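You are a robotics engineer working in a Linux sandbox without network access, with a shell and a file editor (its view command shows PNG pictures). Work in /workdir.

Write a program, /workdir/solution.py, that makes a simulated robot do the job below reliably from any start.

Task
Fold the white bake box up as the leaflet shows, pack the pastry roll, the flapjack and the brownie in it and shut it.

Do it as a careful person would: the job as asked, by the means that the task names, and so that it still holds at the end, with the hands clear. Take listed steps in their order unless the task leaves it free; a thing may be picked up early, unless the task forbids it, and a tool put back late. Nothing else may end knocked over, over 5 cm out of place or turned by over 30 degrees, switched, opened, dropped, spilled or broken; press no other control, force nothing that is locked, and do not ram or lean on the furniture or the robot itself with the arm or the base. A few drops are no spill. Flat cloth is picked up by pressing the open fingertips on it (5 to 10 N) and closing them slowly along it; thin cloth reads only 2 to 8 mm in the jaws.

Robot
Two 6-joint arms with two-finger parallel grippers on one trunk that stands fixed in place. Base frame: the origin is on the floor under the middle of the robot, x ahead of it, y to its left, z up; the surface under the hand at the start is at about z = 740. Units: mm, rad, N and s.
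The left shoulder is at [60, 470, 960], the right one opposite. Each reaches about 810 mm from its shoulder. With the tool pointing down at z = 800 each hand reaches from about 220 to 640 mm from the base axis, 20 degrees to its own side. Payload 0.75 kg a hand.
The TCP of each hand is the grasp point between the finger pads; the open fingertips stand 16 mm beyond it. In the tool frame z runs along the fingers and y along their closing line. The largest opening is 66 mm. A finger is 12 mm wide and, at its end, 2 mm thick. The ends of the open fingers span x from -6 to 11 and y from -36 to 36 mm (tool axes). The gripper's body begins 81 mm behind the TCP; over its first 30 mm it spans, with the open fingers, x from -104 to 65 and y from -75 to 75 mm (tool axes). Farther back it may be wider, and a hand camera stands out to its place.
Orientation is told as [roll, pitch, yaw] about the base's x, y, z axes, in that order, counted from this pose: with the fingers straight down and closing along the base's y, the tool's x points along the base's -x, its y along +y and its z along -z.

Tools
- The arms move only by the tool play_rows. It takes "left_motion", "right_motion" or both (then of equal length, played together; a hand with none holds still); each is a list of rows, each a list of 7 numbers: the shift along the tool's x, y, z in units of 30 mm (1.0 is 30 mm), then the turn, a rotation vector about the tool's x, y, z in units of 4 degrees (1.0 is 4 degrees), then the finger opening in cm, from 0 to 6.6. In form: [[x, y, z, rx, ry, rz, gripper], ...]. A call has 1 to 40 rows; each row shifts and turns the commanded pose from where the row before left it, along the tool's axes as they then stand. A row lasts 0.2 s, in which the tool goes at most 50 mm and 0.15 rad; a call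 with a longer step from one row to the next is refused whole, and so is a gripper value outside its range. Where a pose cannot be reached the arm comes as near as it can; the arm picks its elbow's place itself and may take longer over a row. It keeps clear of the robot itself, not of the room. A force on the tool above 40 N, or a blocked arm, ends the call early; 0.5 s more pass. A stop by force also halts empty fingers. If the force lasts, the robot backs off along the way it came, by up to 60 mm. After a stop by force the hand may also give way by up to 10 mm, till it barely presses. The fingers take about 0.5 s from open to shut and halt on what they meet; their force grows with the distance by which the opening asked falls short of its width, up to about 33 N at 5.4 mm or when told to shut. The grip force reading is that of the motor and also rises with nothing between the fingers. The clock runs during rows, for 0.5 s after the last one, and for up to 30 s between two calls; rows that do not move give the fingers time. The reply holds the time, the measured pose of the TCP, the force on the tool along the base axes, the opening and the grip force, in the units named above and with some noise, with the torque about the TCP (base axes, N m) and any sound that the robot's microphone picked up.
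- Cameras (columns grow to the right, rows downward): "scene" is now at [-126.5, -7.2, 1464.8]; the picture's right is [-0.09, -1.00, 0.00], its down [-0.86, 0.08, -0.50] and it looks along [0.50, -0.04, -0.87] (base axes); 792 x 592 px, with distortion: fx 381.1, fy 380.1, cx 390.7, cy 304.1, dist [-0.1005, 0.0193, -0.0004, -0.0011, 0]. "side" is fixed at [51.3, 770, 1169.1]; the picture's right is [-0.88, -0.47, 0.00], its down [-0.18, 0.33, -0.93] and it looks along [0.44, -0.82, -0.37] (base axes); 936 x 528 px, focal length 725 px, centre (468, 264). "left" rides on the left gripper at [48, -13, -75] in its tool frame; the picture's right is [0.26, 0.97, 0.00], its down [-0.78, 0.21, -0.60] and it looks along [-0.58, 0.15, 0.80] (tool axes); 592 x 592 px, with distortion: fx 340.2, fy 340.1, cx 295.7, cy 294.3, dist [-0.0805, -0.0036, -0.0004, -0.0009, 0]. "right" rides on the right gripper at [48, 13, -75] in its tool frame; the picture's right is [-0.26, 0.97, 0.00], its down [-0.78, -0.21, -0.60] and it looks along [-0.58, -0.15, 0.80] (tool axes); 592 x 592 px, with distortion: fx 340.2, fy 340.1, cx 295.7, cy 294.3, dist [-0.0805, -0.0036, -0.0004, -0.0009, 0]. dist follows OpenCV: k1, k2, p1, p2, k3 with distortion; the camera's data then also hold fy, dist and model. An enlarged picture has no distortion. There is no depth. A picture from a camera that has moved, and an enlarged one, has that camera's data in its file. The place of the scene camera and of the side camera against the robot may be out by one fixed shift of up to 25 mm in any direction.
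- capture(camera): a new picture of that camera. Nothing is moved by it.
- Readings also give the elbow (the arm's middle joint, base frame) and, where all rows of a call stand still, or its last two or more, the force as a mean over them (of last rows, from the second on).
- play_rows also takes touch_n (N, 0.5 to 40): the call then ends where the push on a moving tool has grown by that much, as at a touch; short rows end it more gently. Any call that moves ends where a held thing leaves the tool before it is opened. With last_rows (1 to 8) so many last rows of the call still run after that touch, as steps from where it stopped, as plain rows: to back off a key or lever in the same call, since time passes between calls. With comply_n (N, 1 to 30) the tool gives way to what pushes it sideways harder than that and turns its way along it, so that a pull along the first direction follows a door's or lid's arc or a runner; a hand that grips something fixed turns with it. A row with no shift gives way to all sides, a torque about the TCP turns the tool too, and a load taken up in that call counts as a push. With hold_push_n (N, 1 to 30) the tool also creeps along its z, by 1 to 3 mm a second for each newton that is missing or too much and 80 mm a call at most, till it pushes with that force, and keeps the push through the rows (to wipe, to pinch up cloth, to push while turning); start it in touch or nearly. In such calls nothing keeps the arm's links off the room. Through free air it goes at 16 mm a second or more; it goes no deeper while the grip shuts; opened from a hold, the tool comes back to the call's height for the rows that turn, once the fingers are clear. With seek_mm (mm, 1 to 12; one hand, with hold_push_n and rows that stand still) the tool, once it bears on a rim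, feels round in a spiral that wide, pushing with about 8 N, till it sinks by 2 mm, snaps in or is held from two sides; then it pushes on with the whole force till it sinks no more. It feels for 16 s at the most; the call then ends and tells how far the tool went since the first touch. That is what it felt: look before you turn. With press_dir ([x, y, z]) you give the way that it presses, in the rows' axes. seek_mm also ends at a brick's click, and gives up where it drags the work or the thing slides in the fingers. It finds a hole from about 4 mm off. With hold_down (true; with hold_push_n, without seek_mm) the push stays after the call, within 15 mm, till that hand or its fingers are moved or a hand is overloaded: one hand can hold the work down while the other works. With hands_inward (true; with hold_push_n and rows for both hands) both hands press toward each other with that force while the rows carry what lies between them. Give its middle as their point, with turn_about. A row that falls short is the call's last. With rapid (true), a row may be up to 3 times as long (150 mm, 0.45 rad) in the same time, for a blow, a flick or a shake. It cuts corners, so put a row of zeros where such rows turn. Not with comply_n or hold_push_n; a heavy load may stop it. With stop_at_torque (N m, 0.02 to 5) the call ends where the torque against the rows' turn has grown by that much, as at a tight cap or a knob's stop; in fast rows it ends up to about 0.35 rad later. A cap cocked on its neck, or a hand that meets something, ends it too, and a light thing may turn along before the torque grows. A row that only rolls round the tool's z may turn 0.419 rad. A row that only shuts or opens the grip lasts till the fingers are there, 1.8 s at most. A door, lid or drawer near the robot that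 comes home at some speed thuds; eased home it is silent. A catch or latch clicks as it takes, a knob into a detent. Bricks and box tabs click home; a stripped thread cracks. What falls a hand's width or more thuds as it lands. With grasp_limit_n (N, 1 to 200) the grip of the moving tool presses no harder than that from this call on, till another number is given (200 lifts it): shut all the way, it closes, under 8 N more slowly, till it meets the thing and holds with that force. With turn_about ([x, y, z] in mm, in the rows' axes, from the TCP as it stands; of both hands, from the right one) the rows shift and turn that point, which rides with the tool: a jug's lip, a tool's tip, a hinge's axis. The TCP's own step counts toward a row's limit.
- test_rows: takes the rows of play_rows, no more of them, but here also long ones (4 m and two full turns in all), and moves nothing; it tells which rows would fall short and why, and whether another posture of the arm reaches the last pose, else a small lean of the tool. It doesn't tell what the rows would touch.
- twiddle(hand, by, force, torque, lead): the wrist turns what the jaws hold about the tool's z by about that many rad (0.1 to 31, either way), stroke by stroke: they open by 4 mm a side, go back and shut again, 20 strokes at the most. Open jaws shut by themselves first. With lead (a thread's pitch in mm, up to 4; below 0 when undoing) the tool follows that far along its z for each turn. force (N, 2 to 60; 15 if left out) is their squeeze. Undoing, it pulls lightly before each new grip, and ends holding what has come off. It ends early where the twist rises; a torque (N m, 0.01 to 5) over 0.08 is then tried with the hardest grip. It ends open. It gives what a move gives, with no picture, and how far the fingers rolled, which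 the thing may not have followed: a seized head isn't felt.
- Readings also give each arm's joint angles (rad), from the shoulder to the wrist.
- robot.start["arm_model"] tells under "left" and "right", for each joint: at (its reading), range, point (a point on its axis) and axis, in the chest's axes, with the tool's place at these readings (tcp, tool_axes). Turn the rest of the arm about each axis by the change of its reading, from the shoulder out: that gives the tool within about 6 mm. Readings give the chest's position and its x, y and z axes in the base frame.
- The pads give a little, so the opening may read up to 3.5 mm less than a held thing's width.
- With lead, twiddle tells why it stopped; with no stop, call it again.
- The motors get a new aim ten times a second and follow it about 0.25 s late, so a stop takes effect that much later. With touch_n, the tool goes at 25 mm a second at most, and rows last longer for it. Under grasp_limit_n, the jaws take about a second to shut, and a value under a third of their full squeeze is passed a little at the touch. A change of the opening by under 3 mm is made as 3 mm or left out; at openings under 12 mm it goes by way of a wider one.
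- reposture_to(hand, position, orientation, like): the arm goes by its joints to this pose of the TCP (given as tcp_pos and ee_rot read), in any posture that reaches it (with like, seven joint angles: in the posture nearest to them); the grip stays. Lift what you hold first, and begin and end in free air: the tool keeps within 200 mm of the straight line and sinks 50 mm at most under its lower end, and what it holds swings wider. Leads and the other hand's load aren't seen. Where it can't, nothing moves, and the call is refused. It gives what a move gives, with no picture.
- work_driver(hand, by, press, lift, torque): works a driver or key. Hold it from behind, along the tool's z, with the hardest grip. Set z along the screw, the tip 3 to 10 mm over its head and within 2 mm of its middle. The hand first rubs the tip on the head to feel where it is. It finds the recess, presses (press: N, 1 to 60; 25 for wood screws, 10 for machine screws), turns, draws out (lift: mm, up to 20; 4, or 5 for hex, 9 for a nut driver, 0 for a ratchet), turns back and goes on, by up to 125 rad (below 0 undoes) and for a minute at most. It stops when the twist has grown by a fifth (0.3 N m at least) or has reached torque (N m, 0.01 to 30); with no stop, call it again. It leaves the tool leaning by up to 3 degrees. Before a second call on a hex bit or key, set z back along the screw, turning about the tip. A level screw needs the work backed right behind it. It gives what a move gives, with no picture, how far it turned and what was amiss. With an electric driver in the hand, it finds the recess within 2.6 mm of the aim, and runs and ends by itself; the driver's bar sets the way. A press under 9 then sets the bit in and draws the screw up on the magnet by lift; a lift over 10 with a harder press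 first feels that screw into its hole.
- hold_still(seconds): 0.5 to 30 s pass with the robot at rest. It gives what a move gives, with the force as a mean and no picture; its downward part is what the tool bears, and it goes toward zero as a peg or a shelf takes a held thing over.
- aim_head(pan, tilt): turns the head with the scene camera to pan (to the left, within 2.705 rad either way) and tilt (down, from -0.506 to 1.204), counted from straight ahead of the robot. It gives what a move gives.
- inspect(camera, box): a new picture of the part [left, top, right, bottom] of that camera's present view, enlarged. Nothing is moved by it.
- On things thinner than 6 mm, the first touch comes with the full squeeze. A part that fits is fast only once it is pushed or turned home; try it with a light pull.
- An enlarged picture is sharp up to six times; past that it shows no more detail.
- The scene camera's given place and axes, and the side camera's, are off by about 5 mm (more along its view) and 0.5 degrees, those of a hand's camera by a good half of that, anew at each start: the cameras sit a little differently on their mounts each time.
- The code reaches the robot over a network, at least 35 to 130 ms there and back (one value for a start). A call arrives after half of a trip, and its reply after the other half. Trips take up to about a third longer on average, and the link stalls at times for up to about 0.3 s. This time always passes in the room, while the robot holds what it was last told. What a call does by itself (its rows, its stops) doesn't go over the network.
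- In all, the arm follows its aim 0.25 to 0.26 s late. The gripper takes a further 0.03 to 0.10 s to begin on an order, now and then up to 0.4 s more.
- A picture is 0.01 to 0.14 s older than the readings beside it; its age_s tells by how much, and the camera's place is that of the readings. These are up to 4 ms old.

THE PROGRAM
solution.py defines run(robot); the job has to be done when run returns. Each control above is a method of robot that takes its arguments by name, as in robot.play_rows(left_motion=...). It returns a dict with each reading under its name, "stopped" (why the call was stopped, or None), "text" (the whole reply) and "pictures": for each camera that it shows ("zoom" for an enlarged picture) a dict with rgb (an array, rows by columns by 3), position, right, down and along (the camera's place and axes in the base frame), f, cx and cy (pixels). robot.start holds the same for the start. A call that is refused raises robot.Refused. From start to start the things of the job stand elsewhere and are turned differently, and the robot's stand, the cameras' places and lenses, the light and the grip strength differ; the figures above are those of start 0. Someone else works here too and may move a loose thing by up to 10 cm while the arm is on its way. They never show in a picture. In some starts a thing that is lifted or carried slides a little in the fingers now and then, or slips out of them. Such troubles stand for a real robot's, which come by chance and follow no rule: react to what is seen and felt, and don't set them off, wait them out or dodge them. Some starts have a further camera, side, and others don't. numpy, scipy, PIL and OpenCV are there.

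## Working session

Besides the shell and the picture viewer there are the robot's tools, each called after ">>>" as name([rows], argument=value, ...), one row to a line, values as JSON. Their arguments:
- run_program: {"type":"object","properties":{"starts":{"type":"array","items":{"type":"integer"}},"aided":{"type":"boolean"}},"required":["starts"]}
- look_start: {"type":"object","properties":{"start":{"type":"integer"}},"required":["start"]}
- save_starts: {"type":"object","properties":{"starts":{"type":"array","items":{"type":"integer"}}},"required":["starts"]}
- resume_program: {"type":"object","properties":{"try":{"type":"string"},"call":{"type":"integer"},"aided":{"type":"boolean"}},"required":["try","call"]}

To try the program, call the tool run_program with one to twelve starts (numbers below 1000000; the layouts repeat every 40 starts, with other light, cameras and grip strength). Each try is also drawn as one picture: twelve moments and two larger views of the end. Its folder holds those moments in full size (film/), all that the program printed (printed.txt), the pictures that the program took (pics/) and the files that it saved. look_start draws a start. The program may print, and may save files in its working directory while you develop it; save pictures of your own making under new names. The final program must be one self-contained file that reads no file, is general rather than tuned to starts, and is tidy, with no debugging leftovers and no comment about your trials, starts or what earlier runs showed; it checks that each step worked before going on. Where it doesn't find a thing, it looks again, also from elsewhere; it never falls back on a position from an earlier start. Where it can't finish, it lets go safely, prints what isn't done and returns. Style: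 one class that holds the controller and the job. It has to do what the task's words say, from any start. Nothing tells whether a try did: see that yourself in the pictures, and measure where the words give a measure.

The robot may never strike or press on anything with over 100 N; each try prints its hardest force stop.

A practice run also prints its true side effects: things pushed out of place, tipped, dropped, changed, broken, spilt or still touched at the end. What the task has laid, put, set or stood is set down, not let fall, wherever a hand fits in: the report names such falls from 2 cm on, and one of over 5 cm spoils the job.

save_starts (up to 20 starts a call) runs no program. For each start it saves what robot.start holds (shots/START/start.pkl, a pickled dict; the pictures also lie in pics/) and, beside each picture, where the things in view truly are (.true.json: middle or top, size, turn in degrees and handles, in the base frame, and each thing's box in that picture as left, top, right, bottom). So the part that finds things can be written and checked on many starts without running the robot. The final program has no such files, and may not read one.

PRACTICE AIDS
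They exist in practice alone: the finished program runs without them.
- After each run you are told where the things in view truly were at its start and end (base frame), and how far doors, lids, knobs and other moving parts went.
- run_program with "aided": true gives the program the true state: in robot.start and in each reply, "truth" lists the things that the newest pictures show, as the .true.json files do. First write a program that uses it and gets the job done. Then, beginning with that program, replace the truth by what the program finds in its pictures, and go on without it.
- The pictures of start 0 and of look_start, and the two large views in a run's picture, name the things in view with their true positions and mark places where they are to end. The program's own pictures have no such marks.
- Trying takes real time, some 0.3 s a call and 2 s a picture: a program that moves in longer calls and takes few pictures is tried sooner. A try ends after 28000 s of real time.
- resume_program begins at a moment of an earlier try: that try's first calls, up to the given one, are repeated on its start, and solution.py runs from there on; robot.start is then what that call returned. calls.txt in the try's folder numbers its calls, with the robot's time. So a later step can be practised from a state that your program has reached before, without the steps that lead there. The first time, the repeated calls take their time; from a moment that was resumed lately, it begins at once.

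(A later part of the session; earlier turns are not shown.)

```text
truly, at the end (base frame, mm): white bake box middle [363.0, -139.0, 741.0], turned -160.0 degrees; pastry roll middle [308.0, -162.0, 757.0], turned 117.0 degrees; white bake box inside top [364.0, -140.0, 743.0], turned -160.0 degrees; flapjack middle [416.0, -125.0, 754.0], turned 107.0 degrees; brownie middle [365.0, -145.0, 755.0], turned 109.0 degrees; orange t-shirt middle [584.0, 404.0, 775.0], its own corners (two of the hem, then the upper outer ends) [[644.0, 428.0, 741.0], [593.0, 381.0, 741.0], [478.0, 415.0, 741.0], [560.0, 443.0, 741.0]], the middle of its top edge [568.0, 425.0, 817.0], 17% lying open; white bake box right back ear middle [327.0, -227.0, 767.0], turned to 89.5 degrees (shut 90.0, open 0.0); white bake box back wall middle [388.0, -210.0, 767.0], turned to 87.5 degrees (shut 90.0, open 0.0); white bake box right lid wing middle [282.0, -172.0, 774.0], turned to 88.9 degrees (shut 90.0, open 0.0); white bake box right side middle [276.0, -170.0, 767.0], turned to 89.2 degrees (shut 90.0, open 0.0); white bake box left back ear middle [446.0, -184.0, 767.0], turned to 89.4 degrees (shut 90.0, open 0.0)
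truly, parts that move: white bake box right side turns from 90 (shut) to 0 (open) degrees: 0 at the start, 0 to 141.3 on the way, 89.2 at the end; white bake box right front ear turns from 90 (shut) to 0 (open) degrees: -0 at the start, -10.7 to 141.5 on the way, 89.6 at the end; white bake box front wall turns from 90 (shut) to 0 (open) degrees: -0 at the start, -1.3 to 92.1 on the way, 89.5 at the end; white bake box wall top turns from 90 (shut) to 0 (open) degrees: -0 at the start, -0.4 to 86.5 on the way, 85 at the end; white bake box right back ear turns from 90 (shut) to 0 (open) degrees: 0 at the start, -10.9 to 152 on the way, 89.5 at the end; white bake box back wall turns from 90 (shut) to 0 (open) degrees: -0 at the start, -0.6 to 90.5 on the way, 87.5 at the end; white bake box inner wall turns from 90 (shut) to 0 (open) degrees: -0 at the start, -0 to 121.3 on the way, 94.1 at the end; white bake box left side turns from 90 (shut) to 0 (open) degrees: 0 at the start, 0 to 136 on the way, 89.2 at the end
ended at step 19 call 913 time 2158.8

start 64: the program ran to its end; ended at 2142 s after 924 calls; force stops 1, the hardest at 41 N; side effects: none; picture: runs/082_start64/film.png
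truly, at the start (base frame, mm): white bake box middle [451.0, -48.0, 741.0], turned 163.0 degrees; pastry roll middle [467.0, 327.0, 758.0], turned -75.0 degrees; white bake box inside top [451.0, -49.0, 743.0], turned 163.0 degrees; flapjack middle [394.0, 313.0, 755.0], turned -84.0 degrees; brownie middle [317.0, 298.0, 756.0], turned -71.0 degrees; baking sheet middle [394.0, 313.0, 744.0], turned -79.0 degrees; white bake box right side middle [339.0, -14.0, 741.0], turned to 0.0 degrees (shut 90.0, open 0.0); white bake box right back ear middle [311.0, -109.0, 741.0], turned to 0.0 degrees (shut 90.0, open 0.0); white bake box right front ear middle [369.0, 82.0, 741.0], turned to -0.0 degrees (shut 90.0, open 0.0); orange t-shirt middle [534.0, 604.0, 775.0], its own corners (two of the hem, then the upper outer ends) [[594.0, 628.0, 741.0], [543.0, 581.0, 741.0], [428.0, 615.0, 741.0], [510.0, 643.0, 741.0]], the middle of its top edge [518.0, 625.0, 817.0], 17% lying open; white bake box back wall middle [422.0, -143.0, 741.0], turned to -0.0 degrees (shut 90.0, open 0.0); white bake box front wall middle [480.0, 48.0, 741.0], turned to -0.0 degrees (shut 90.0, open 0.0); white bake box right lid wing middle [292.0, -206.0, 741.0], turned to 0.0 degrees (shut 90.0, open 0.0); white bake box wall top middle [489.0, 75.0, 741.0], turned to -0.0 degrees (shut 90.0, open 0.0); white bake box inner wall middle [497.0, 103.0, 741.0], turned to -0.0 degrees (shut 90.0, open 0.0); white bake box lid middle [395.0, -234.0, 741.0], turned to 0.0 degrees (shut 90.0, open 0.0)
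truly, at the end (base frame, mm): white bake box middle [371.0, -137.0, 741.0], turned -162.0 degrees; pastry roll middle [317.0, -161.0, 757.0], turned -67.0 degrees; white bake box inside top [371.0, -139.0, 743.0], turned -162.0 degrees; flapjack middle [426.0, -130.0, 754.0], turned -77.0 degrees; brownie middle [372.0, -140.0, 755.0], turned -72.0 degrees; baking sheet middle [394.0, 313.0, 744.0], turned -79.0 degrees; orange t-shirt middle [534.0, 604.0, 775.0], its own corners (two of the hem, then the upper outer ends) [[594.0, 628.0, 741.0], [543.0, 581.0, 741.0], [428.0, 615.0, 741.0], [510.0, 643.0, 741.0]], the middle of its top edge [518.0, 625.0, 817.0], 17% lying open; lens cloth middle [487.0, -726.0, 756.0], its own corners [[459.0, -652.0, 741.0], [467.0, -733.0, 741.0], [551.0, -842.0, 741.0], [429.0, -752.0, 741.0]], 24% lying open; white bake box right back ear middle [333.0, -224.0, 767.0], turned to 89.5 degrees (shut 90.0, open 0.0); white bake box back wall middle [394.0, -209.0, 767.0], turned to 87.9 degrees (shut 90.0, open 0.0); white bake box right lid wing middle [290.0, -167.0, 773.0], turned to 92.6 degrees (shut 90.0, open 0.0); white bake box right side middle [283.0, -166.0, 767.0], turned to 89.2 degrees (shut 90.0, open 0.0)
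truly, parts that move: white bake box right side turns from 90 (shut) to 0 (open) degrees: 0 at the start, 0 to 136.8 on the way, 89.2 at the end; white bake box right back ear turns from 90 (shut) to 0 (open) degrees: 0 at the start, -3.2 to 152.2 on the way, 89.5 at the end; white bake box right front ear turns from 90 (shut) to 0 (open) degrees: -0 at the start, -3 to 141.2 on the way, 89.6 at the end; white bake box back wall turns from 90 (shut) to 0 (open) degrees: -0 at the start, -0.9 to 90.5 on the way, 87.9 at the end; white bake box front wall turns from 90 (shut) to 0 (open) degrees: -0 at the start, -1.3 to 93.1 on the way, 89.5 at the end; white bake box right lid wing turns from 90 (shut) to 0 (open) degrees: 0 at the start, 0 to 160.3 on the way, 92.6 at the end; white bake box wall top turns from 90 (shut) to 0 (open) degrees: -0 at the start, -0.5 to 89.2 on the way, 84.9 at the end; white bake box inner wall turns from 90 (shut) to 0 (open) degrees: -0 at the start, -0 to 122 on the way, 94.3 at the end
[491] pressing no harder, as stopped in row 1 (right hand): the force on the tool passed its limit at 41 N (the readings are from after the stop); the commanded pose is now the measured one
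ended at step 19 call 924 time 2138.4

start 65: the program ran to its end; ended at 2020 s after 881 calls; force stops 0; side effects: none; picture: runs/082_start65/film.png
truly, at the start (base frame, mm): white bake box middle [492.0, -261.0, 741.0], turned -153.0 degrees; pastry roll middle [656.0, 132.0, 758.0], turned -103.0 degrees; white bake box inside top [493.0, -262.0, 743.0], turned -153.0 degrees; flapjack middle [584.0, 154.0, 755.0], turned -112.0 degrees; brownie middle [509.0, 176.0, 756.0], turned -99.0 degrees; white bake box right front ear middle [342.0, -224.0, 741.0], turned to -0.0 degrees (shut 90.0, open 0.0); white bake box wall top middle [434.0, -146.0, 741.0], turned to -0.0 degrees (shut 90.0, open 0.0); white bake box front wall middle [447.0, -171.0, 741.0], turned to -0.0 degrees (shut 90.0, open 0.0); white bake box inner wall middle [421.0, -120.0, 741.0], turned to -0.0 degrees (shut 90.0, open 0.0); white bake box right side middle [387.0, -313.0, 741.0], turned to 0.0 degrees (shut 90.0, open 0.0); white bake box left front ear middle [552.0, -119.0, 741.0], turned to -0.0 degrees (shut 90.0, open 0.0); white bake box left side middle [597.0, -208.0, 741.0], turned to 0.0 degrees (shut 90.0, open 0.0); white bake box right back ear middle [432.0, -402.0, 741.0], turned to 0.0 degrees (shut 90.0, open 0.0); white bake box back wall middle [537.0, -350.0, 741.0], turned to -0.0 degrees (shut 90.0, open 0.0); white bake box left back ear middle [641.0, -297.0, 741.0], turned to 0.0 degrees (shut 90.0, open 0.0); baking sheet middle [584.0, 154.0, 744.0], turned -107.0 degrees
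truly, at the end (base frame, mm): white bake box middle [361.0, -135.0, 741.0], turned -161.0 degrees; pastry roll middle [656.0, 132.0, 758.0], turned -103.0 degrees; white bake box inside top [362.0, -137.0, 743.0], turned -161.0 degrees; flapjack middle [584.0, 154.0, 755.0], turned -112.0 degrees; brownie middle [509.0, 176.0, 756.0], turned -99.0 degrees; white bake box lid flap middle [438.0, -355.0, 864.0], turned to 58.3 degrees (shut 90.0, open 0.0); white bake box right lid wing middle [334.0, -322.0, 824.0], turned to 90.0 degrees (shut 90.0, open 0.0); white bake box lid middle [419.0, -301.0, 806.0], turned to -0.2 degrees (shut 90.0, open 0.0); orange t-shirt middle [634.0, 454.0, 775.0], its own corners (two of the hem, then the upper outer ends) [[694.0, 478.0, 741.0], [643.0, 431.0, 741.0], [528.0, 465.0, 741.0], [610.0, 493.0, 741.0]], the middle of its top edge [618.0, 475.0, 817.0], 17% lying open; white bake box left lid wing middle [499.0, -265.0, 824.0], turned to 89.6 degrees (shut 90.0, open 0.0); white bake box right back ear middle [325.0, -223.0, 767.0], turned to 89.6 degrees (shut 90.0, open 0.0); white bake box back wall middle [393.0, -226.0, 755.0], turned to 32.6 degrees (shut 90.0, open 0.0); white bake box right side middle [275.0, -165.0, 767.0], turned to 89.3 degrees (shut 90.0, open 0.0)
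truly, parts that move: white bake box right front ear turns from 90 (shut) to 0 (open) degrees: -0 at the start, -8.9 to 140.8 on the way, 89.6 at the end; white bake box wall top turns from 90 (shut) to 0 (open) degrees: -0 at the start, -0.5 to 94.7 on the way, 89.6 at the end; white bake box front wall turns from 90 (shut) to 0 (open) degrees: -0 at the start, -1.3 to 94 on the way, 89.4 at the end; white bake box inner wall turns from 90 (shut) to 0 (open) degrees: -0 at the start, -0 to 110.2 on the way, 89.6 at the end; white bake box right side turns from 90 (shut) to 0 (open) degrees: 0 at the start, 0 to 140.5 on the way, 89.3 at the end; white bake box left front ear turns from 90 (shut) to 0 (open) degrees: -0 at the start, -7 to 142.1 on the way, 89.6 at the end; white bake box left side turns from 90 (shut) to 0 (open) degrees: 0 at the start, 0 to 139.6 on the way, 89.2 at the end; white bake box right back ear turns from 90 (shut) to 0 (open) degrees: 0 at the start, -9.1 to 152.4 on the way, 89.6 at the end
[773] trying again, as the left hand cannot reach [656. 127. 755.]
[792] trying again, as the left hand cannot reach [656. 127. 755.]
[811] trying again, as the left hand cannot reach [656. 128. 755.]
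[830] trying again, as the left hand cannot reach [656. 127. 755.]
[849] trying again, as the left hand cannot reach [656. 128. 755.]
[866] trying again, as the left hand cannot reach [656. 128. 755.]
[877] stopped, as 6 tries did not do it; not done: pack the pastry roll, pack the flapjack, pack the brownie, shut the lid
ended at step 15 call 881 time 2019.6

start 66: the program ran to its end; ended at 2169 s after 930 calls; force stops 0; side effects: none; picture: runs/082_start66/film.png
truly, at the start (base frame, mm): white bake box middle [441.0, -85.0, 741.0], turned 145.0 degrees; pastry roll middle [388.0, 193.0, 758.0], turned 113.0 degrees; white bake box inside top [440.0, -87.0, 743.0], turned 145.0 degrees; flapjack middle [459.0, 218.0, 755.0], turned 104.0 degrees; brownie middle [532.0, 243.0, 756.0], turned 117.0 degrees; white bake box right back ear middle [288.0, -101.0, 741.0], turned to 0.0 degrees (shut 90.0, open 0.0); white bake box right side middle [345.0, -19.0, 741.0], turned to 0.0 degrees (shut 90.0, open 0.0); white bake box back wall middle [384.0, -168.0, 741.0], turned to -0.0 degrees (shut 90.0, open 0.0); baking sheet middle [459.0, 218.0, 744.0], turned 109.0 degrees; white bake box right lid wing middle [241.0, -187.0, 741.0], turned to 0.0 degrees (shut 90.0, open 0.0); white bake box right front ear middle [402.0, 63.0, 741.0], turned to -0.0 degrees (shut 90.0, open 0.0); white bake box lid middle [331.0, -245.0, 741.0], turned to 0.0 degrees (shut 90.0, open 0.0); white bake box front wall middle [498.0, -3.0, 741.0], turned to -0.0 degrees (shut 90.0, open 0.0); white bake box wall top middle [514.0, 20.0, 741.0], turned to -0.0 degrees (shut 90.0, open 0.0); white bake box left back ear middle [481.0, -234.0, 741.0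], turned to 0.0 degrees (shut 90.0, open 0.0); white bake box left side middle [537.0, -152.0, 741.0], turned to 0.0 degrees (shut 90.0, open 0.0)
truly, at the end (base frame, mm): white bake box middle [356.0, -142.0, 741.0], turned -162.0 degrees; pastry roll middle [302.0, -168.0, 757.0], turned 116.0 degrees; white bake box inside top [356.0, -144.0, 743.0], turned -162.0 degrees; flapjack middle [412.0, -133.0, 754.0], turned 103.0 degrees; brownie middle [357.0, -145.0, 755.0], turned 108.0 degrees; orange t-shirt middle [584.0, 554.0, 775.0], its own corners (two of the hem, then the upper outer ends) [[644.0, 578.0, 741.0], [593.0, 531.0, 741.0], [478.0, 565.0, 741.0], [560.0, 593.0, 741.0]], the middle of its top edge [568.0, 575.0, 817.0], 17% lying open; lens cloth middle [537.0, -776.0, 756.0], its own corners [[509.0, -702.0, 741.0], [517.0, -783.0, 741.0], [601.0, -892.0, 741.0], [479.0, -802.0, 741.0]], 24% lying open; baking sheet middle [459.0, 218.0, 744.0], turned 109.0 degrees; white bake box right back ear middle [318.0, -229.0, 767.0], turned to 89.4 degrees (shut 90.0, open 0.0); white bake box back wall middle [379.0, -214.0, 767.0], turned to 87.4 degrees (shut 90.0, open 0.0); white bake box right lid wing middle [274.0, -173.0, 775.0], turned to 88.2 degrees (shut 90.0, open 0.0); white bake box right side middle [269.0, -171.0, 767.0], turned to 89.7 degrees (shut 90.0, open 0.0); white bake box left back ear middle [438.0, -190.0, 767.0], turned to 89.4 degrees (shut 90.0, open 0.0)
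truly, parts that move: white bake box right back ear turns from 90 (shut) to 0 (open) degrees: 0 at the start, -8.4 to 152.1 on the way, 89.4 at the end; white bake box right side turns from 90 (shut) to 0 (open) degrees: 0 at the start, 0 to 140.2 on the way, 89.7 at the end; white bake box back wall turns from 90 (shut) to 0 (open) degrees: -0 at the start, -1.2 to 90.5 on the way, 87.4 at the end; white bake box right lid wing turns from 90 (shut) to 0 (open) degrees: 0 at the start, 0 to 157.6 on the way, 88.2 at the end; white bake box right front ear turns from 90 (shut) to 0 (open) degrees: -0 at the start, -8.1 to 141.8 on the way, 89.6 at the end; white bake box lid turns from 90 (shut) to 0 (open) degrees: 0 at the start, -0.6 to 91.3 on the way, 91.3 at the end; white bake box front wall turns from 90 (shut) to 0 (open) degrees: -0 at the start, -2 to 95.3 on the way, 89.5 at the end; white bake box wall top turns from 90 (shut) to 0 (open) degrees: -0 at the start, -0.3 to 97.5 on the way, 93.1 at the end
ended at step 19 call 930 time 2165.2

start 67: the program ran to its end; ended at 2084 s after 909 calls; force stops 0; side effects: none; picture: runs/082_start67/film.png
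truly, at the start (base frame, mm): white bake box middle [490.0, -187.0, 741.0], turned 175.0 degrees; pastry roll middle [451.0, 93.0, 758.0], turned -76.0 degrees; white bake box inside top [490.0, -188.0, 743.0], turned 175.0 degrees; flapjack middle [377.0, 80.0, 755.0], turned -85.0 degrees; brownie middle [300.0, 67.0, 756.0], turned -72.0 degrees; white bake box right side middle [373.0, -176.0, 741.0], turned to 0.0 degrees (shut 90.0, open 0.0); white bake box right front ear middle [383.0, -76.0, 741.0], turned to -0.0 degrees (shut 90.0, open 0.0); baking sheet middle [377.0, 80.0, 744.0], turned -80.0 degrees; white bake box right back ear middle [364.0, -274.0, 741.0], turned to 0.0 degrees (shut 90.0, open 0.0); white bake box front wall middle [499.0, -87.0, 741.0], turned to -0.0 degrees (shut 90.0, open 0.0); white bake box wall top middle [502.0, -58.0, 741.0], turned to -0.0 degrees (shut 90.0, open 0.0); white bake box inner wall middle [505.0, -30.0, 741.0], turned to -0.0 degrees (shut 90.0, open 0.0); white bake box back wall middle [481.0, -286.0, 741.0], turned to -0.0 degrees (shut 90.0, open 0.0); white bake box right lid wing middle [366.0, -373.0, 741.0], turned to 0.0 degrees (shut 90.0, open 0.0); white bake box lid middle [472.0, -380.0, 741.0], turned to 0.0 degrees (shut 90.0, open 0.0); white bake box left side middle [607.0, -198.0, 741.0], turned to 0.0 degrees (shut 90.0, open 0.0)
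truly, at the end (base frame, mm): white bake box middle [367.0, -135.0, 741.0], turned -160.0 degrees; pastry roll middle [312.0, -160.0, 757.0], turned -64.0 degrees; white bake box inside top [368.0, -137.0, 743.0], turned -160.0 degrees; flapjack middle [419.0, -123.0, 754.0], turned -73.0 degrees; brownie middle [369.0, -141.0, 755.0], turned -70.0 degrees; orange t-shirt middle [584.0, 454.0, 775.0], its own corners (two of the hem, then the upper outer ends) [[644.0, 478.0, 741.0], [593.0, 431.0, 741.0], [478.0, 465.0, 741.0], [560.0, 493.0, 741.0]], the middle of its top edge [568.0, 475.0, 817.0], 17% lying open; white bake box right back ear middle [333.0, -224.0, 767.0], turned to 89.5 degrees (shut 90.0, open 0.0); white bake box back wall middle [393.0, -206.0, 767.0], turned to 88.0 degrees (shut 90.0, open 0.0); white bake box right lid wing middle [287.0, -169.0, 774.0], turned to 89.5 degrees (shut 90.0, open 0.0); lens cloth middle [537.0, -876.0, 756.0], its own corners [[509.0, -802.0, 741.0], [517.0, -883.0, 741.0], [601.0, -992.0, 741.0], [479.0, -902.0, 741.0]], 24% lying open; white bake box right side middle [281.0, -167.0, 767.0], turned to 89.2 degrees (shut 90.0, open 0.0)
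truly, parts that move: white bake box right side turns from 90 (shut) to 0 (open) degrees: 0 at the start, 0 to 140.6 on the way, 89.2 at the end; white bake box right front ear turns from 90 (shut) to 0 (open) degrees: -0 at the start, -9.2 to 142.1 on the way, 89.6 at the end; white bake box right back ear turns from 90 (shut) to 0 (open) degrees: 0 at the start, -9.4 to 152.4 on the way, 89.5 at the end; white bake box front wall turns from 90 (shut) to 0 (open) degrees: -0 at the start, -0.7 to 93.6 on the way, 89.4 at the end; white bake box wall top turns from 90 (shut) to 0 (open) degrees: -0 at the start, -0.5 to 97.6 on the way, 87.9 at the end; white bake box inner wall turns from 90 (shut) to 0 (open) degrees: -0 at the start, -1.3 to 110.1 on the way, 91.3 at the end; white bake box back wall turns from 90 (shut) to 0 (open) degrees: -0 at the start, -0.9 to 90.5 on the way, 88 at the end; white bake box right lid wing turns from 90 (shut) to 0 (open) degrees: 0 at the start, 0 to 157.1 on the way, 89.5 at the end
ended at step 19 call 909 time 2080.3

start 68: the program ran to its end; ended at 2204 s after 970 calls; force stops 0; side effects: none; picture: runs/082_start68/film.png
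truly, at the start (base frame, mm): white bake box middle [402.0, -119.0, 741.0], turned -179.0 degrees; pastry roll middle [359.0, 366.0, 758.0], turned 64.0 degrees; white bake box inside top [402.0, -121.0, 743.0], turned -179.0 degrees; flapjack middle [424.0, 328.0, 755.0], turned 55.0 degrees; brownie middle [492.0, 290.0, 756.0], turned 68.0 degrees; white bake box right front ear middle [283.0, -21.0, 741.0], turned to -0.0 degrees (shut 90.0, open 0.0); white bake box right side middle [284.0, -121.0, 741.0], turned to 0.0 degrees (shut 90.0, open 0.0); white bake box front wall middle [400.0, -19.0, 741.0], turned to -0.0 degrees (shut 90.0, open 0.0); white bake box wall top middle [400.0, 10.0, 741.0], turned to -0.0 degrees (shut 90.0, open 0.0); white bake box inner wall middle [399.0, 38.0, 741.0], turned to -0.0 degrees (shut 90.0, open 0.0); white bake box right back ear middle [286.0, -220.0, 741.0], turned to 0.0 degrees (shut 90.0, open 0.0); baking sheet middle [424.0, 328.0, 744.0], turned 60.0 degrees; white bake box back wall middle [403.0, -219.0, 741.0], turned to -0.0 degrees (shut 90.0, open 0.0); white bake box left front ear middle [517.0, -17.0, 741.0], turned to -0.0 degrees (shut 90.0, open 0.0); white bake box left side middle [519.0, -117.0, 741.0], turned to 0.0 degrees (shut 90.0, open 0.0); white bake box right lid wing middle [298.0, -318.0, 741.0], turned to 0.0 degrees (shut 90.0, open 0.0)
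truly, at the end (base frame, mm): white bake box middle [360.0, -133.0, 741.0], turned -160.0 degrees; pastry roll middle [305.0, -158.0, 757.0], turned -63.0 degrees; white bake box inside top [360.0, -134.0, 743.0], turned -160.0 degrees; flapjack middle [413.0, -122.0, 754.0], turned -74.0 degrees; brownie middle [359.0, -140.0, 755.0], turned 20.0 degrees; orange t-shirt middle [534.0, 604.0, 775.0], its own corners (two of the hem, then the upper outer ends) [[594.0, 628.0, 741.0], [543.0, 581.0, 741.0], [428.0, 615.0, 741.0], [510.0, 643.0, 741.0]], the middle of its top edge [518.0, 625.0, 817.0], 17% lying open; baking sheet middle [424.0, 328.0, 744.0], turned 60.0 degrees; lens cloth middle [487.0, -726.0, 756.0], its own corners [[459.0, -652.0, 741.0], [467.0, -733.0, 741.0], [551.0, -842.0, 741.0], [429.0, -752.0, 741.0]], 24% lying open; white bake box right back ear middle [324.0, -221.0, 767.0], turned to 89.4 degrees (shut 90.0, open 0.0); white bake box back wall middle [385.0, -203.0, 767.0], turned to 87.6 degrees (shut 90.0, open 0.0); white bake box right lid wing middle [278.0, -166.0, 772.0], turned to 87.9 degrees (shut 90.0, open 0.0); white bake box right side middle [273.0, -164.0, 767.0], turned to 89.4 degrees (shut 90.0, open 0.0)
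truly, parts that move: white bake box right front ear turns from 90 (shut) to 0 (open) degrees: -0 at the start, -11.2 to 142.8 on the way, 89.6 at the end; white bake box right side turns from 90 (shut) to 0 (open) degrees: 0 at the start, 0 to 141.6 on the way, 89.4 at the end; white bake box front wall turns from 90 (shut) to 0 (open) degrees: -0 at the start, -1.3 to 93.7 on the way, 89.4 at the end; white bake box wall top turns from 90 (shut) to 0 (open) degrees: -0 at the start, -0.4 to 97.5 on the way, 88.5 at the end; white bake box inner wall turns from 90 (shut) to 0 (open) degrees: -0 at the start, -1.4 to 108.6 on the way, 90.7 at the end; white bake box right back ear turns from 90 (shut) to 0 (open) degrees: 0 at the start, -11.5 to 153.2 on the way, 89.4 at the end; white bake box back wall turns from 90 (shut) to 0 (open) degrees: -0 at the start, -0.6 to 90.5 on the way, 87.6 at the end; white bake box left front ear turns from 90 (shut) to 0 (open) degrees: -0 at the start, -11 to 136 on the way, 89.6 at the end
ended at step 19 call 970 time 2203.9

start 69: the program ran to its end; ended at 2199 s after 945 calls; force stops 1, the hardest at 40 N; side effects: none; picture: runs/082_start69/film.png
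truly, at the start (base frame, mm): white bake box middle [396.0, -161.0, 741.0], turned 157.0 degrees; pastry roll middle [497.0, 113.0, 758.0], turned -112.0 degrees; white bake box inside top [395.0, -163.0, 743.0], turned 157.0 degrees; flapjack middle [430.0, 145.0, 755.0], turned -121.0 degrees; brownie middle [360.0, 179.0, 756.0], turned -108.0 degrees; white bake box back wall middle [357.0, -253.0, 741.0], turned to -0.0 degrees (shut 90.0, open 0.0); baking sheet middle [430.0, 145.0, 744.0], turned -116.0 degrees; white bake box right side middle [288.0, -116.0, 741.0], turned to 0.0 degrees (shut 90.0, open 0.0); white bake box front wall middle [434.0, -69.0, 741.0], turned to -0.0 degrees (shut 90.0, open 0.0); white bake box left side middle [504.0, -206.0, 741.0], turned to 0.0 degrees (shut 90.0, open 0.0); white bake box right back ear middle [250.0, -208.0, 741.0], turned to 0.0 degrees (shut 90.0, open 0.0); white bake box left back ear middle [466.0, -298.0, 741.0], turned to 0.0 degrees (shut 90.0, open 0.0); white bake box wall top middle [445.0, -42.0, 741.0], turned to -0.0 degrees (shut 90.0, open 0.0); white bake box right front ear middle [326.0, -24.0, 741.0], turned to -0.0 degrees (shut 90.0, open 0.0); white bake box lid middle [321.0, -341.0, 741.0], turned to 0.0 degrees (shut 90.0, open 0.0); white bake box left front ear middle [542.0, -114.0, 741.0], turned to -0.0 degrees (shut 90.0, open 0.0)
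truly, at the end (base frame, mm): white bake box middle [363.0, -135.0, 741.0], turned -160.0 degrees; pastry roll middle [308.0, -158.0, 757.0], turned -66.0 degrees; white bake box inside top [364.0, -137.0, 743.0], turned -160.0 degrees; flapjack middle [418.0, -125.0, 754.0], turned -75.0 degrees; brownie middle [366.0, -145.0, 755.0], turned -160.0 degrees; orange t-shirt middle [534.0, 454.0, 775.0], its own corners (two of the hem, then the upper outer ends) [[594.0, 479.0, 741.0], [543.0, 431.0, 741.0], [428.0, 465.0, 741.0], [509.0, 493.0, 741.0]], the middle of its top edge [518.0, 475.0, 817.0], 17% lying open; white bake box right back ear middle [328.0, -223.0, 767.0], turned to 89.5 degrees (shut 90.0, open 0.0); white bake box back wall middle [389.0, -206.0, 767.0], turned to 87.7 degrees (shut 90.0, open 0.0); lens cloth middle [487.0, -876.0, 756.0], its own corners [[459.0, -801.0, 741.0], [468.0, -882.0, 741.0], [552.0, -992.0, 741.0], [429.0, -902.0, 741.0]], 24% lying open; baking sheet middle [430.0, 145.0, 744.0], turned -116.0 degrees; white bake box right lid wing middle [284.0, -168.0, 771.0], turned to 92.6 degrees (shut 90.0, open 0.0); white bake box right side middle [277.0, -166.0, 767.0], turned to 89.6 degrees (shut 90.0, open 0.0)
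truly, parts that move: white bake box back wall turns from 90 (shut) to 0 (open) degrees: -0 at the start, -1 to 90.5 on the way, 87.7 at the end; white bake box right side turns from 90 (shut) to 0 (open) degrees: 0 at the start, 0 to 140.9 on the way, 89.6 at the end; white bake box front wall turns from 90 (shut) to 0 (open) degrees: -0 at the start, -1.2 to 94.2 on the way, 89.4 at the end; white bake box left side turns from 90 (shut) to 0 (open) degrees: 0 at the start, 0 to 142 on the way, 89.6 at the end; white bake box right back ear turns from 90 (shut) to 0 (open) degrees: 0 at the start, -10.1 to 152.8 on the way, 89.5 at the end; white bake box left back ear turns from 90 (shut) to 0 (open) degrees: 0 at the start, -12.4 to 153.1 on the way, 89.5 at the end; white bake box wall top turns from 90 (shut) to 0 (open) degrees: -0 at the start, -0.5 to 92.5 on the way, 88.2 at the end; white bake box right front ear turns from 90 (shut) to 0 (open) degrees: -0 at the start, -9.8 to 140.2 on the way, 89.6 at the end
[482] pressing no harder, as stopped in row 1 (right hand): the force on the tool passed its limit at 40 N (the readings are from after the stop); the commanded pose is now the measured one
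ended at step 19 call 945 time 2199.1
```

```bash
cd /workdir && ./rs 082 | cut -c1-170; ./lg 082_start65 740 795 v | cut -c1-200
```

```text
## 082_start43: ended at step 19 call 955 time 2248.2
0:0 1:0 2:1 3:3 4:0 5:0 6:5 7:2 8:2 9:3 10:2 11:5 12:5 13:3 14:1 15:1 16:1 17:1 18:1
## 082_start59: ended at step 19 call 925 time 2086.6
0:0 1:0 2:1 3:3 4:0 5:0 6:5 7:2 8:2 9:3 10:2 11:4 12:5 13:3 14:1 15:1 16:1 17:1 18:2
## 082_start60: ended at step 19 call 1059 time 2404.0
[467]   STOP stopped in row 1 (right hand): the force on the tool passed its limit at 40 N (the readings are from after the stop); the comma
[479]   STOP stopped in row 1 (right hand): the force on the tool passed its limit at 40 N (the readings are from after the stop); the comma
[490]   STOP stopped in row 1 (right hand): the force on the tool passed its limit at 40 N (the readings are from after the stop); the comma
[536] TROUBLE the inner wall does not swing home
[599]   STOP stopped in row 1 (right hand): the force on the tool passed its limit at 40 N (the readings are from after the stop); the comma
[601] TROUBLE stopped in row 1 (right hand): the force on the tool passed its limit at 40 N (the readings are from after the stop); the comm
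0:0 1:0 2:1 3:3 4:0 5:0 6:5 7:2 8:2 9:3 10:4 11:4 12:6 13:3 14:1 15:1 16:1 17:1 18:1
## 082_start61: ended at step 19 call 1065 time 2423.2
0:0 1:0 2:1 3:4 4:0 5:0 6:4 7:2 8:2 9:3 10:2 11:7 12:5 13:3 14:1 15:1 16:1 17:1 18:2
## 082_start62: ended at step 19 call 936 time 2225.1
0:0 1:0 2:1 3:3 4:0 5:0 6:5 7:2 8:2 9:2 10:2 11:5 12:5 13:3 14:1 15:1 16:1 17:1 18:2
## 082_start63: ended at step 19 call 913 time 2158.8
0:0 1:0 2:1 3:3 4:0 5:0 6:5 7:2 8:2 9:3 10:2 11:4 12:4 13:3 14:1 15:1 16:1 17:1 18:2
## 082_start64: ended at step 19 call 924 time 2138.4
[489]   STOP stopped in row 1 (right hand): the force on the tool passed its limit at 41 N (the readings are from after the stop); the comma
0:0 1:0 2:2 3:3 4:0 5:0 6:4 7:2 8:2 9:3 10:2 11:4 12:4 13:3 14:1 15:1 16:1 17:1 18:1
## 082_start65: ended at step 15 call 881 time 2019.6
[773] TROUBLE the left hand cannot reach [656. 127. 755.]
[792] TROUBLE the left hand cannot reach [656. 127. 755.]
[811] TROUBLE the left hand cannot reach [656. 128. 755.]
[830] TROUBLE the left hand cannot reach [656. 127. 755.]
[849] TROUBLE the left hand cannot reach [656. 128. 755.]
[866] TROUBLE the left hand cannot reach [656. 128. 755.]
0:0 1:0 2:1 3:4 4:0 5:0 6:4 7:2 8:2 9:2 10:2 11:5 12:4 13:3 14:1 15:6
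## 082_start66: ended at step 19 call 930 time 2165.2
0:0 1:0 2:2 3:3 4:0 5:0 6:5 7:2 8:2 9:2 10:2 11:4 12:4 13:3 14:1 15:1 16:1 17:1 18:1
## 082_start67: ended at step 19 call 909 time 2080.3
0:0 1:0 2:1 3:4 4:0 5:0 6:5 7:2 8:2 9:3 10:2 11:4 12:5 13:3 14:1 15:1 16:1 17:1 18:1
## 082_start68: ended at step 19 call 970 time 2203.9
0:0 1:0 2:2 3:3 4:0 5:0 6:5 7:2 8:2 9:3 10:2 11:6 12:4 13:3 14:1 15:1 16:1 17:1 18:2
## 082_start69: ended at step 19 call 945 time 2199.1
[480]   STOP stopped in row 1 (right hand): the force on the tool passed its limit at 40 N (the readings are from after the stop); the comma
0:0 1:0 2:1 3:3 4:0 5:0 6:5 7:2 8:2 9:2 10:2 11:4 12:5 13:4 14:1 15:1 16:1 17:1 18:2
[742] ~swing<travel: | l -30,5,78 lag -0,-0,2 w0 g0
[743] ~descend<land: | l -30,5,11 lag -1,-1,2 w0 g0
[747] ~land<pin: | l -30,5,3 lag -1,-1,3 w0 g0
[748] look .97/.97:
[750] ~swing<travel: | r 85,-246,100 lag 1,-1,2 w30 g0
[751] ~raise_back: | r 85,-195,23 lag 3,-2,4 w30 g0
[752] ~squeeze<raise_back: LW90 | r 85,-195,23 lag 2,-0,2 w2 g11
[753] ~raise_back: ba71 li2 | r 85,-86,124 lag 1,-2,-1 w2 g11
[755] ~raise_back: ba38 li0 | r 85,-156,93 lag 1,1,2 w2 g11
[756] ~squeeze<raise_back: ba33 | r 85,-156,93 lag 2,1,2 w26 g0
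[757] ~raise_back: | r 85,-159,183 lag 1,1,-0 w26 g0
[758] ~rise<park: | l -30,6,110 lag -2,1,0 w0 g0
[761] ~swing<park: | l 174,612,210 lag 1,1,3 w66 g0
[764] ~swing<park: | r -201,-379,210 lag 2,-1,3 w66 g0
[766] look ba .97/.98/.98: ba33 LW90
[766] = end: ba33 fl58 LW90 RS89 RBE90 RW90
[766] === 15 pack the pastry roll t=1750
[767] bakes pa 363,156,-30 (err -2,-2,2) fl 304,199,-41 (err 0,-2,0) br 240,247,62 (err -2,-1,0)
[767] * try (pack)
[770] ~swing<travel: | l 359,179,85 lag 1,1,0 w63 g0
[771] ~put: | l 359,179,57 lag 0,-1,3 w63 g0
[773] TROUBLE the left hand cannot reach [656. 127. 755.]
[775] ~squeeze<withdraw: | l 358,180,52 lag -1,0,-1 w66 g0
[777] ~squeeze<withdraw: | r -198,-380,211 lag -0,-0,0 w66 g0
[778] ~rise<park: | l 358,180,110 lag -1,-1,1 w66 g0
[781] ~swing<park: | l 170,615,210 lag 0,-1,2 w66 g0
[783] look .97/.98:
[784] bakes pa 363,155,-30 (err -2,-3,2) fl 304,199,-41 (err 0,-2,0) br 240,247,63 (err -2,-1,1)
[784] * try (pack)
[787] ~swing<travel: | l 359,178,85 lag 1,0,-0 w62 g0
[788] ~put: | l 359,178,57 lag 1,0,0 w62 g0
[792] TROUBLE the left hand cannot reach [656. 127. 755.]
[794] ~squeeze<withdraw: | l 357,179,49 lag -0,-0,-1 w66 g0
```

View /workdir/runs/082_start65/film.png

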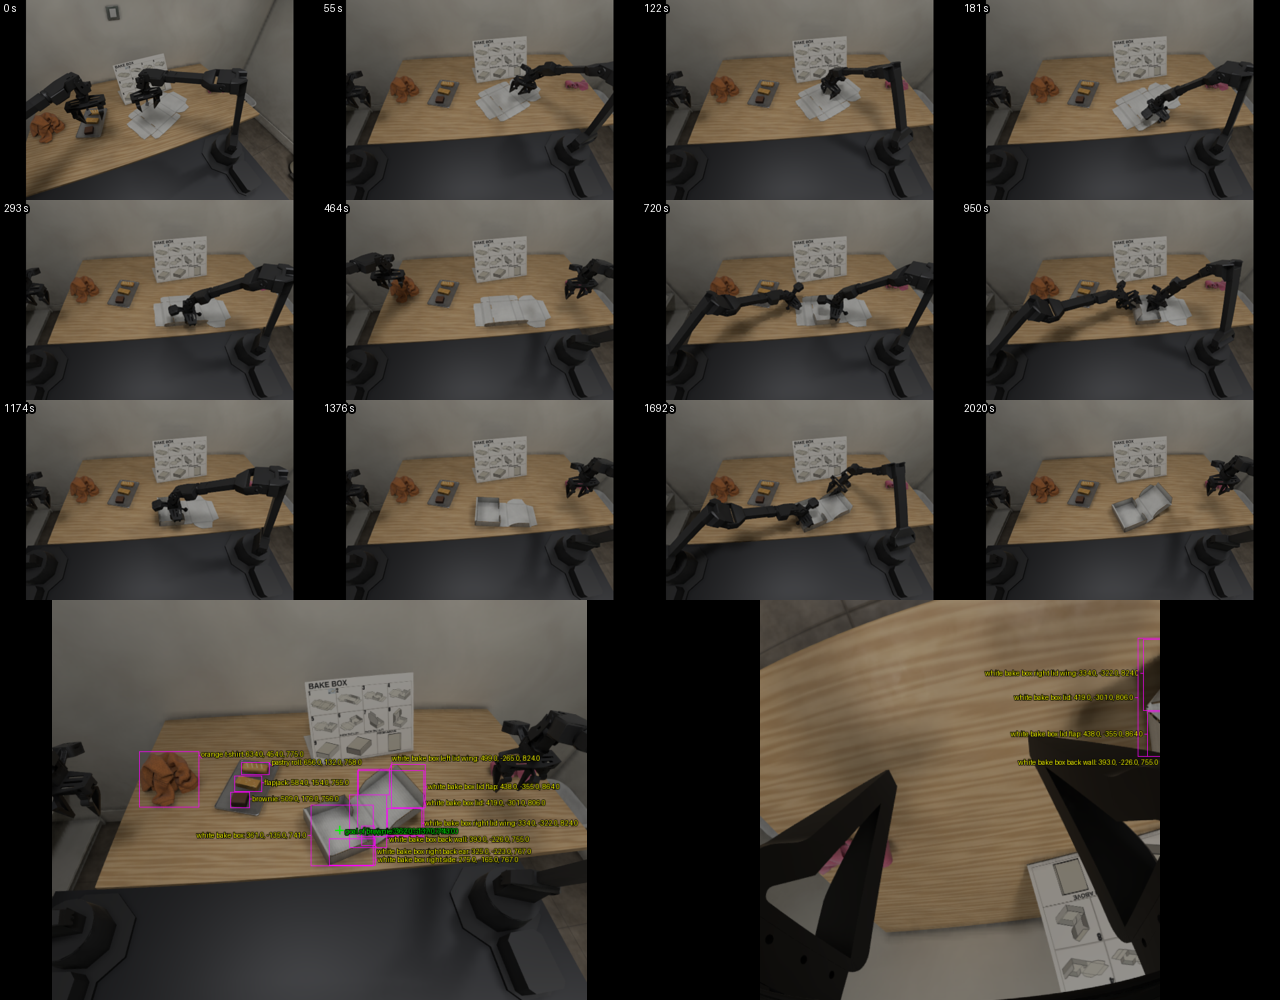

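```bash
cd /workdir && sed -n 1,175p src/p1.py; cat dev/dry.py | head -60
```

```text
"""Folds the bake box as the leaflet shows, packs the three bakes in it and shuts it.

Lengths are in mm, forces in N and the angles of hinges and hands in degrees. The box's own frame has its origin
on the table under the middle of the base, +y towards the front wall and +x towards the left side wall. Card springs
back to about 0.58 of the angle it was held at, so each crease is bent well past the angle it is to keep.
"""
import itertools
import re

import cv2
import numpy as np
from scipy.optimize import least_squares, minimize
from scipy.spatial.transform import Rotation

LEFT, RIGHT = HANDS = ('left', 'right')
SIDE = {LEFT: -1, RIGHT: 1}
SHOULDER = {LEFT: np.array([60., 470, 960]), RIGHT: np.array([60., -470, 960])}
REST = {LEFT: np.array([320., 500, 950]), RIGHT: np.array([300., -560, 950])}
UPPER, CRANK, FORE, HAND = np.hypot(300, 60), np.arctan2(60, 300), 300., 200.
Q_MIN = np.array([-3.05, -1.81, 0.26, -3.05, -1.83, -3.05])
Q_MAX = np.array([3.05, 1.22, 3.10, 3.05, 2.19, 3.05])
STIFFNESS = np.array([200., 130, 160, 60, 100, 40])
DOWN = np.diag([-1., 1, -1])
FLANGE = np.array([[0, 0, 1.], [0, 1, 0], [-1, 0, 0]])
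TIP = np.array([3.8, 0, 16.3])
HAND_CORNERS = np.array([(x, y, -97) for x, y in ((-108, 0), (61, 0), (0, 75), (0, -75))] + [(0, 0, 0), (0, 0, -216)])
EX, EY, EZ = np.eye(3)
ZERO = np.zeros(3)
TABLE, CARD, KEPT_SHARE = 740., 3., 0.58

# Places (x, y, yaw) of the box at which the arms reach what they need, clear of the tray and the leaflet.
FOR_WALLS = (390, -235, 0)
FOR_LOCKING = (368, -122, 0)
FOR_NEAR_WING = (388, -150, 0)
FOR_FAR_WING = (382, -135, -8)
FOR_FLAP = (372, -135, -8)
FOR_PACKING = (360, -135, 20)

# Views for the hands' calibration: fingertips from the middle of the blank, then spin, lean and way of the lean.
VIEWS = {
    RIGHT: [(-60, 20, 190, 0, 0, 0), (-70, 20, 130, 0, 30, -110), (-30, 0, 140, 90, 25, -150),
            (-40, 90, 120, 45, 35, 160), (-20, 60, 150, -60, 30, -150), (-60, 80, 100, 20, 20, -60)],
    LEFT: [(20, 310, 160, -130, 45, 50), (50, 210, 150, -130, 35, 100), (-110, 330, 190, -150, 45, 140),
           (-60, 270, 90, 40, 45, 100), (10, 200, 90, 30, 40, 80), (-110, 140, 130, 20, 45, 150)],
}

# Name: length, width, height, squareness, colour (log red/green and red/blue against the card's), lane in the box.
BAKES = {
    'pastry roll': (100, 40, 28, 4, (0.24, 0.75), -40),
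    'flapjack': (85, 38, 22, 14, (0.28, 0.93), 40),
    'brownie': (52, 48, 24, 14, (0.37, 0.61), 0),
}
WOOD = np.array([0.18, 0.47])


def mirrored(half):
    return half + [(-x, y) for x, y in half[::-1]]


def blank_panels():
    """Name: parent, a point of the hinge, the way from the hinge to the free end, outline; all lying flat."""
    panels = {
        'base': (None, (0, 0), (0, 1), mirrored([(91.5, 74), (91.5, -74)])),
        'front': ('base', (0, 74), (0, 1), mirrored([(92.4, 125.2), (92.4, 74)])),
        'top': ('front', (0, 125.2), (0, 1), mirrored([(88.6, 131.9), (88.6, 125.2)])),
        'inner': ('top', (0, 131.9), (0, 1), mirrored([(85.5, 180), (88.4, 131.9)])),
        'back': ('base', (0, -74), (0, -1), mirrored([(91.4, -74), (91.4, -125)])),
        'lid': ('back', (0, -125), (0, -1), mirrored([(87, -125), (87, -263.2)])),
        'flap': ('lid', (0, -263.2), (0, -1), mirrored([(82, -263.2), (70.5, -305.5)])),
    }
    for s, side in ((1, 'left'), (-1, 'right')):
        for name, parent, at, way, shape in (
                ('side', 'base', (91.5, 0), (1, 0), [(91.5, 72), (142, 72), (142, -72), (91.5, -72)]),
                ('front ear', side + ' side', (118, 70.7), (0, 1),
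                 [(94.6, 70.7), (94.6, 129.5), (130.5, 129.5), (140, 110.5), (140, 70.7)]),
                ('back ear', side + ' side', (118, -70.7), (0, -1),
                 [(140, -70.7), (140, -110.5), (130.5, -129.5), (94.6, -129.5), (94.6, -70.7)]),
                ('wing', 'lid', (86.8, -210), (1, 0),
                 [(86.8, -132), (97, -134), (110, -146), (122, -163), (129.5, -179), (129.5, -239.5), (86.8, -255)])):
            panels[f'{side} {name}'] = (parent, (s * at[0], at[1]), (s * way[0], way[1]),
                                        [(s * x, y) for x, y in shape][::s])
    return panels


PANELS = blank_panels()
HINGES = list(PANELS)[1:]
SIDES = ('right side', 'left side')
INDEX = {name: i for i, name in enumerate(PANELS)}


# ---------------------------------------------------------------- geometry and kinematics

def sin(degrees):
    return np.sin(np.radians(degrees))


def cos(degrees):
    return np.cos(np.radians(degrees))


def bearing(v):
    return np.degrees(np.arctan2(v[1], v[0]))


def wrap(degrees, period=360):
    return (degrees + period / 2) % period - period / 2


def rx(degrees):
    c, s = cos(degrees), sin(degrees)
    return np.array([[1, 0, 0], [0, c, -s], [0, s, c]])


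def ry(degrees):
    c, s = cos(degrees), sin(degrees)
    return np.array([[c, 0, s], [0, 1, 0], [-s, 0, c]])


def rz(degrees):
    c, s = cos(degrees), sin(degrees)
    return np.array([[c, -s, 0], [s, c, 0], [0, 0, 1]])


def rotvec(m):
    return Rotation.from_matrix(m).as_rotvec()


def rotmat(v):
    return Rotation.from_rotvec(v).as_matrix()


def unit(v):
    v = np.asarray(v, float)
    return v / (np.linalg.norm(v, axis=-1, keepdims=True) + 1e-12)


def tilted(spin, lean=0, way=0):
    """Tool axes: fingers down and turned by spin, then the wrist leant over towards the bearing 'way'."""
    return rz(way) @ ry(lean) @ rz(spin - way) @ DOWN


def chain(hand, q):
    """The TCP, the tool's axes, and a point and the axis of each joint."""
    s, base, a = SIDE[hand], SHOULDER[hand], np.degrees(q)
    heading = rz(s * a[0])
    elbow = base + heading @ ry(a[1] + np.degrees(CRANK))[:, 2] * UPPER
    fore = heading @ ry(a[1] + a[2] - 90)
    wrist = elbow + fore[:, 0] * FORE
    rolled = fore @ rx(s * a[3])
    bent = rolled @ ry(a[4])
    tool = bent @ rx(s * a[5]) @ FLANGE
    points = np.array([base, base, elbow, wrist, wrist, wrist])
    axes = np.array([s * EZ, heading[:, 1], heading[:, 1], s * fore[:, 0], rolled[:, 1], s * bent[:, 0]])
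    return wrist + tool[:, 2] * HAND, tool, points, axes


def fk(hand, q):
    return chain(hand, q)[:2]


def ik(hand, p, tool, near=None):
    s = SIDE[hand]
    w = p - tool[:, 2] * HAND - SHOULDER[hand]
    heading, r, d = np.arctan2(w[1], w[0]), np.hypot(w[0], w[1]), np.linalg.norm(w)
    if not 60 < d < UPPER + FORE - 0.3:
        return None
    a = np.arctan2(r, w[2]) - np.arccos((UPPER ** 2 + d * d - FORE ** 2) / (2 * UPPER * d))
    f = np.arctan2(UPPER * np.cos(a) - w[2], r - UPPER * np.sin(a))
    m = (rz(np.degrees(heading)) @ ry(np.degrees(f))).T @ tool @ FLANGE.T
    q = np.array([s * heading, a - CRANK, f - a + CRANK + np.pi / 2, s * np.arctan2(m[1, 0], -m[2, 0]),
                  np.arccos(np.clip(m[0, 0], -1, 1)), s * np.arctan2(m[0, 1], m[0, 2])])
    flipped = q * [1, 1, 1, 1, -1, 1] + [0, 0, 0, np.pi, 0, np.pi]
    if near is None:
        return q if abs(q[3]) < 2.4 else wrap(flipped, 2 * np.pi)
    return min((near + wrap(x - near, 2 * np.pi) for x in (q, flipped)), key=lambda x: np.abs(x - near).sum())
"""Runs every step without a robot, to catch slips of the pen and poses out of reach."""
import sys,traceback; sys.path.insert(0,'/workdir/dev')
from final import *
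import final
class Dry(BakeBoxJob):
    def __init__(s,box):
        s.offset={h:np.zeros(6) for h in HANDS}
        q={h:s.solve(h,REST[h],DOWN) for h in HANDS}; s.q=q
        class R: start={'right_finger_force':5,'left_finger_force':5,'time':0}; Refused=KeyError
        super().__init__(R); s.box=np.array(box,float); s.troubles=(RuntimeError,); s.n=0; s.inbox=set()
        s.bakes={'pastry roll':np.array([545.,222,-106]),'flapjack':np.array([474.,248,-115]),'brownie':np.array([401.,275,-102])}
    def read_joints(s,h): return s.goal[h] if hasattr(s,'goal') else s.q[h]
    def call(s,name,**a): s.n+=1; return dict(stopped=None,text='')
    def opening(s,h): return 38 if s.carrying or sys._getframe(1).f_code.co_name=='put' else max(s.grip[h],3)
    def look(s,*a,**k): return True
    def choose(s,g): s.angle.update(g[0])
    def find_blank(s): pass
    def calibrate(s,*h): pass
    def colour_view(s,*a): return None
    def find_bakes(s,n): pass
    def put(s,n): super().put(n); s.bakes[n]=np.array([*s.world((BAKES[n][5],-6,0))[:2],s.box[2]-90])
    def bear_down(s,*a): r=super().bear_down(*a); s.clicked=True; return r
    def press_lid(s): super().press_lid()
final.fit_bake=lambda v,n,p,s:(p,2,0)
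final.print=lambda t: None if t.startswith('done') else print(t)
for box in ((388,-37,4),(444,-196,-156)):
    j=Dry(box); j.work(); print('dry',box,j.n,'calls')
```

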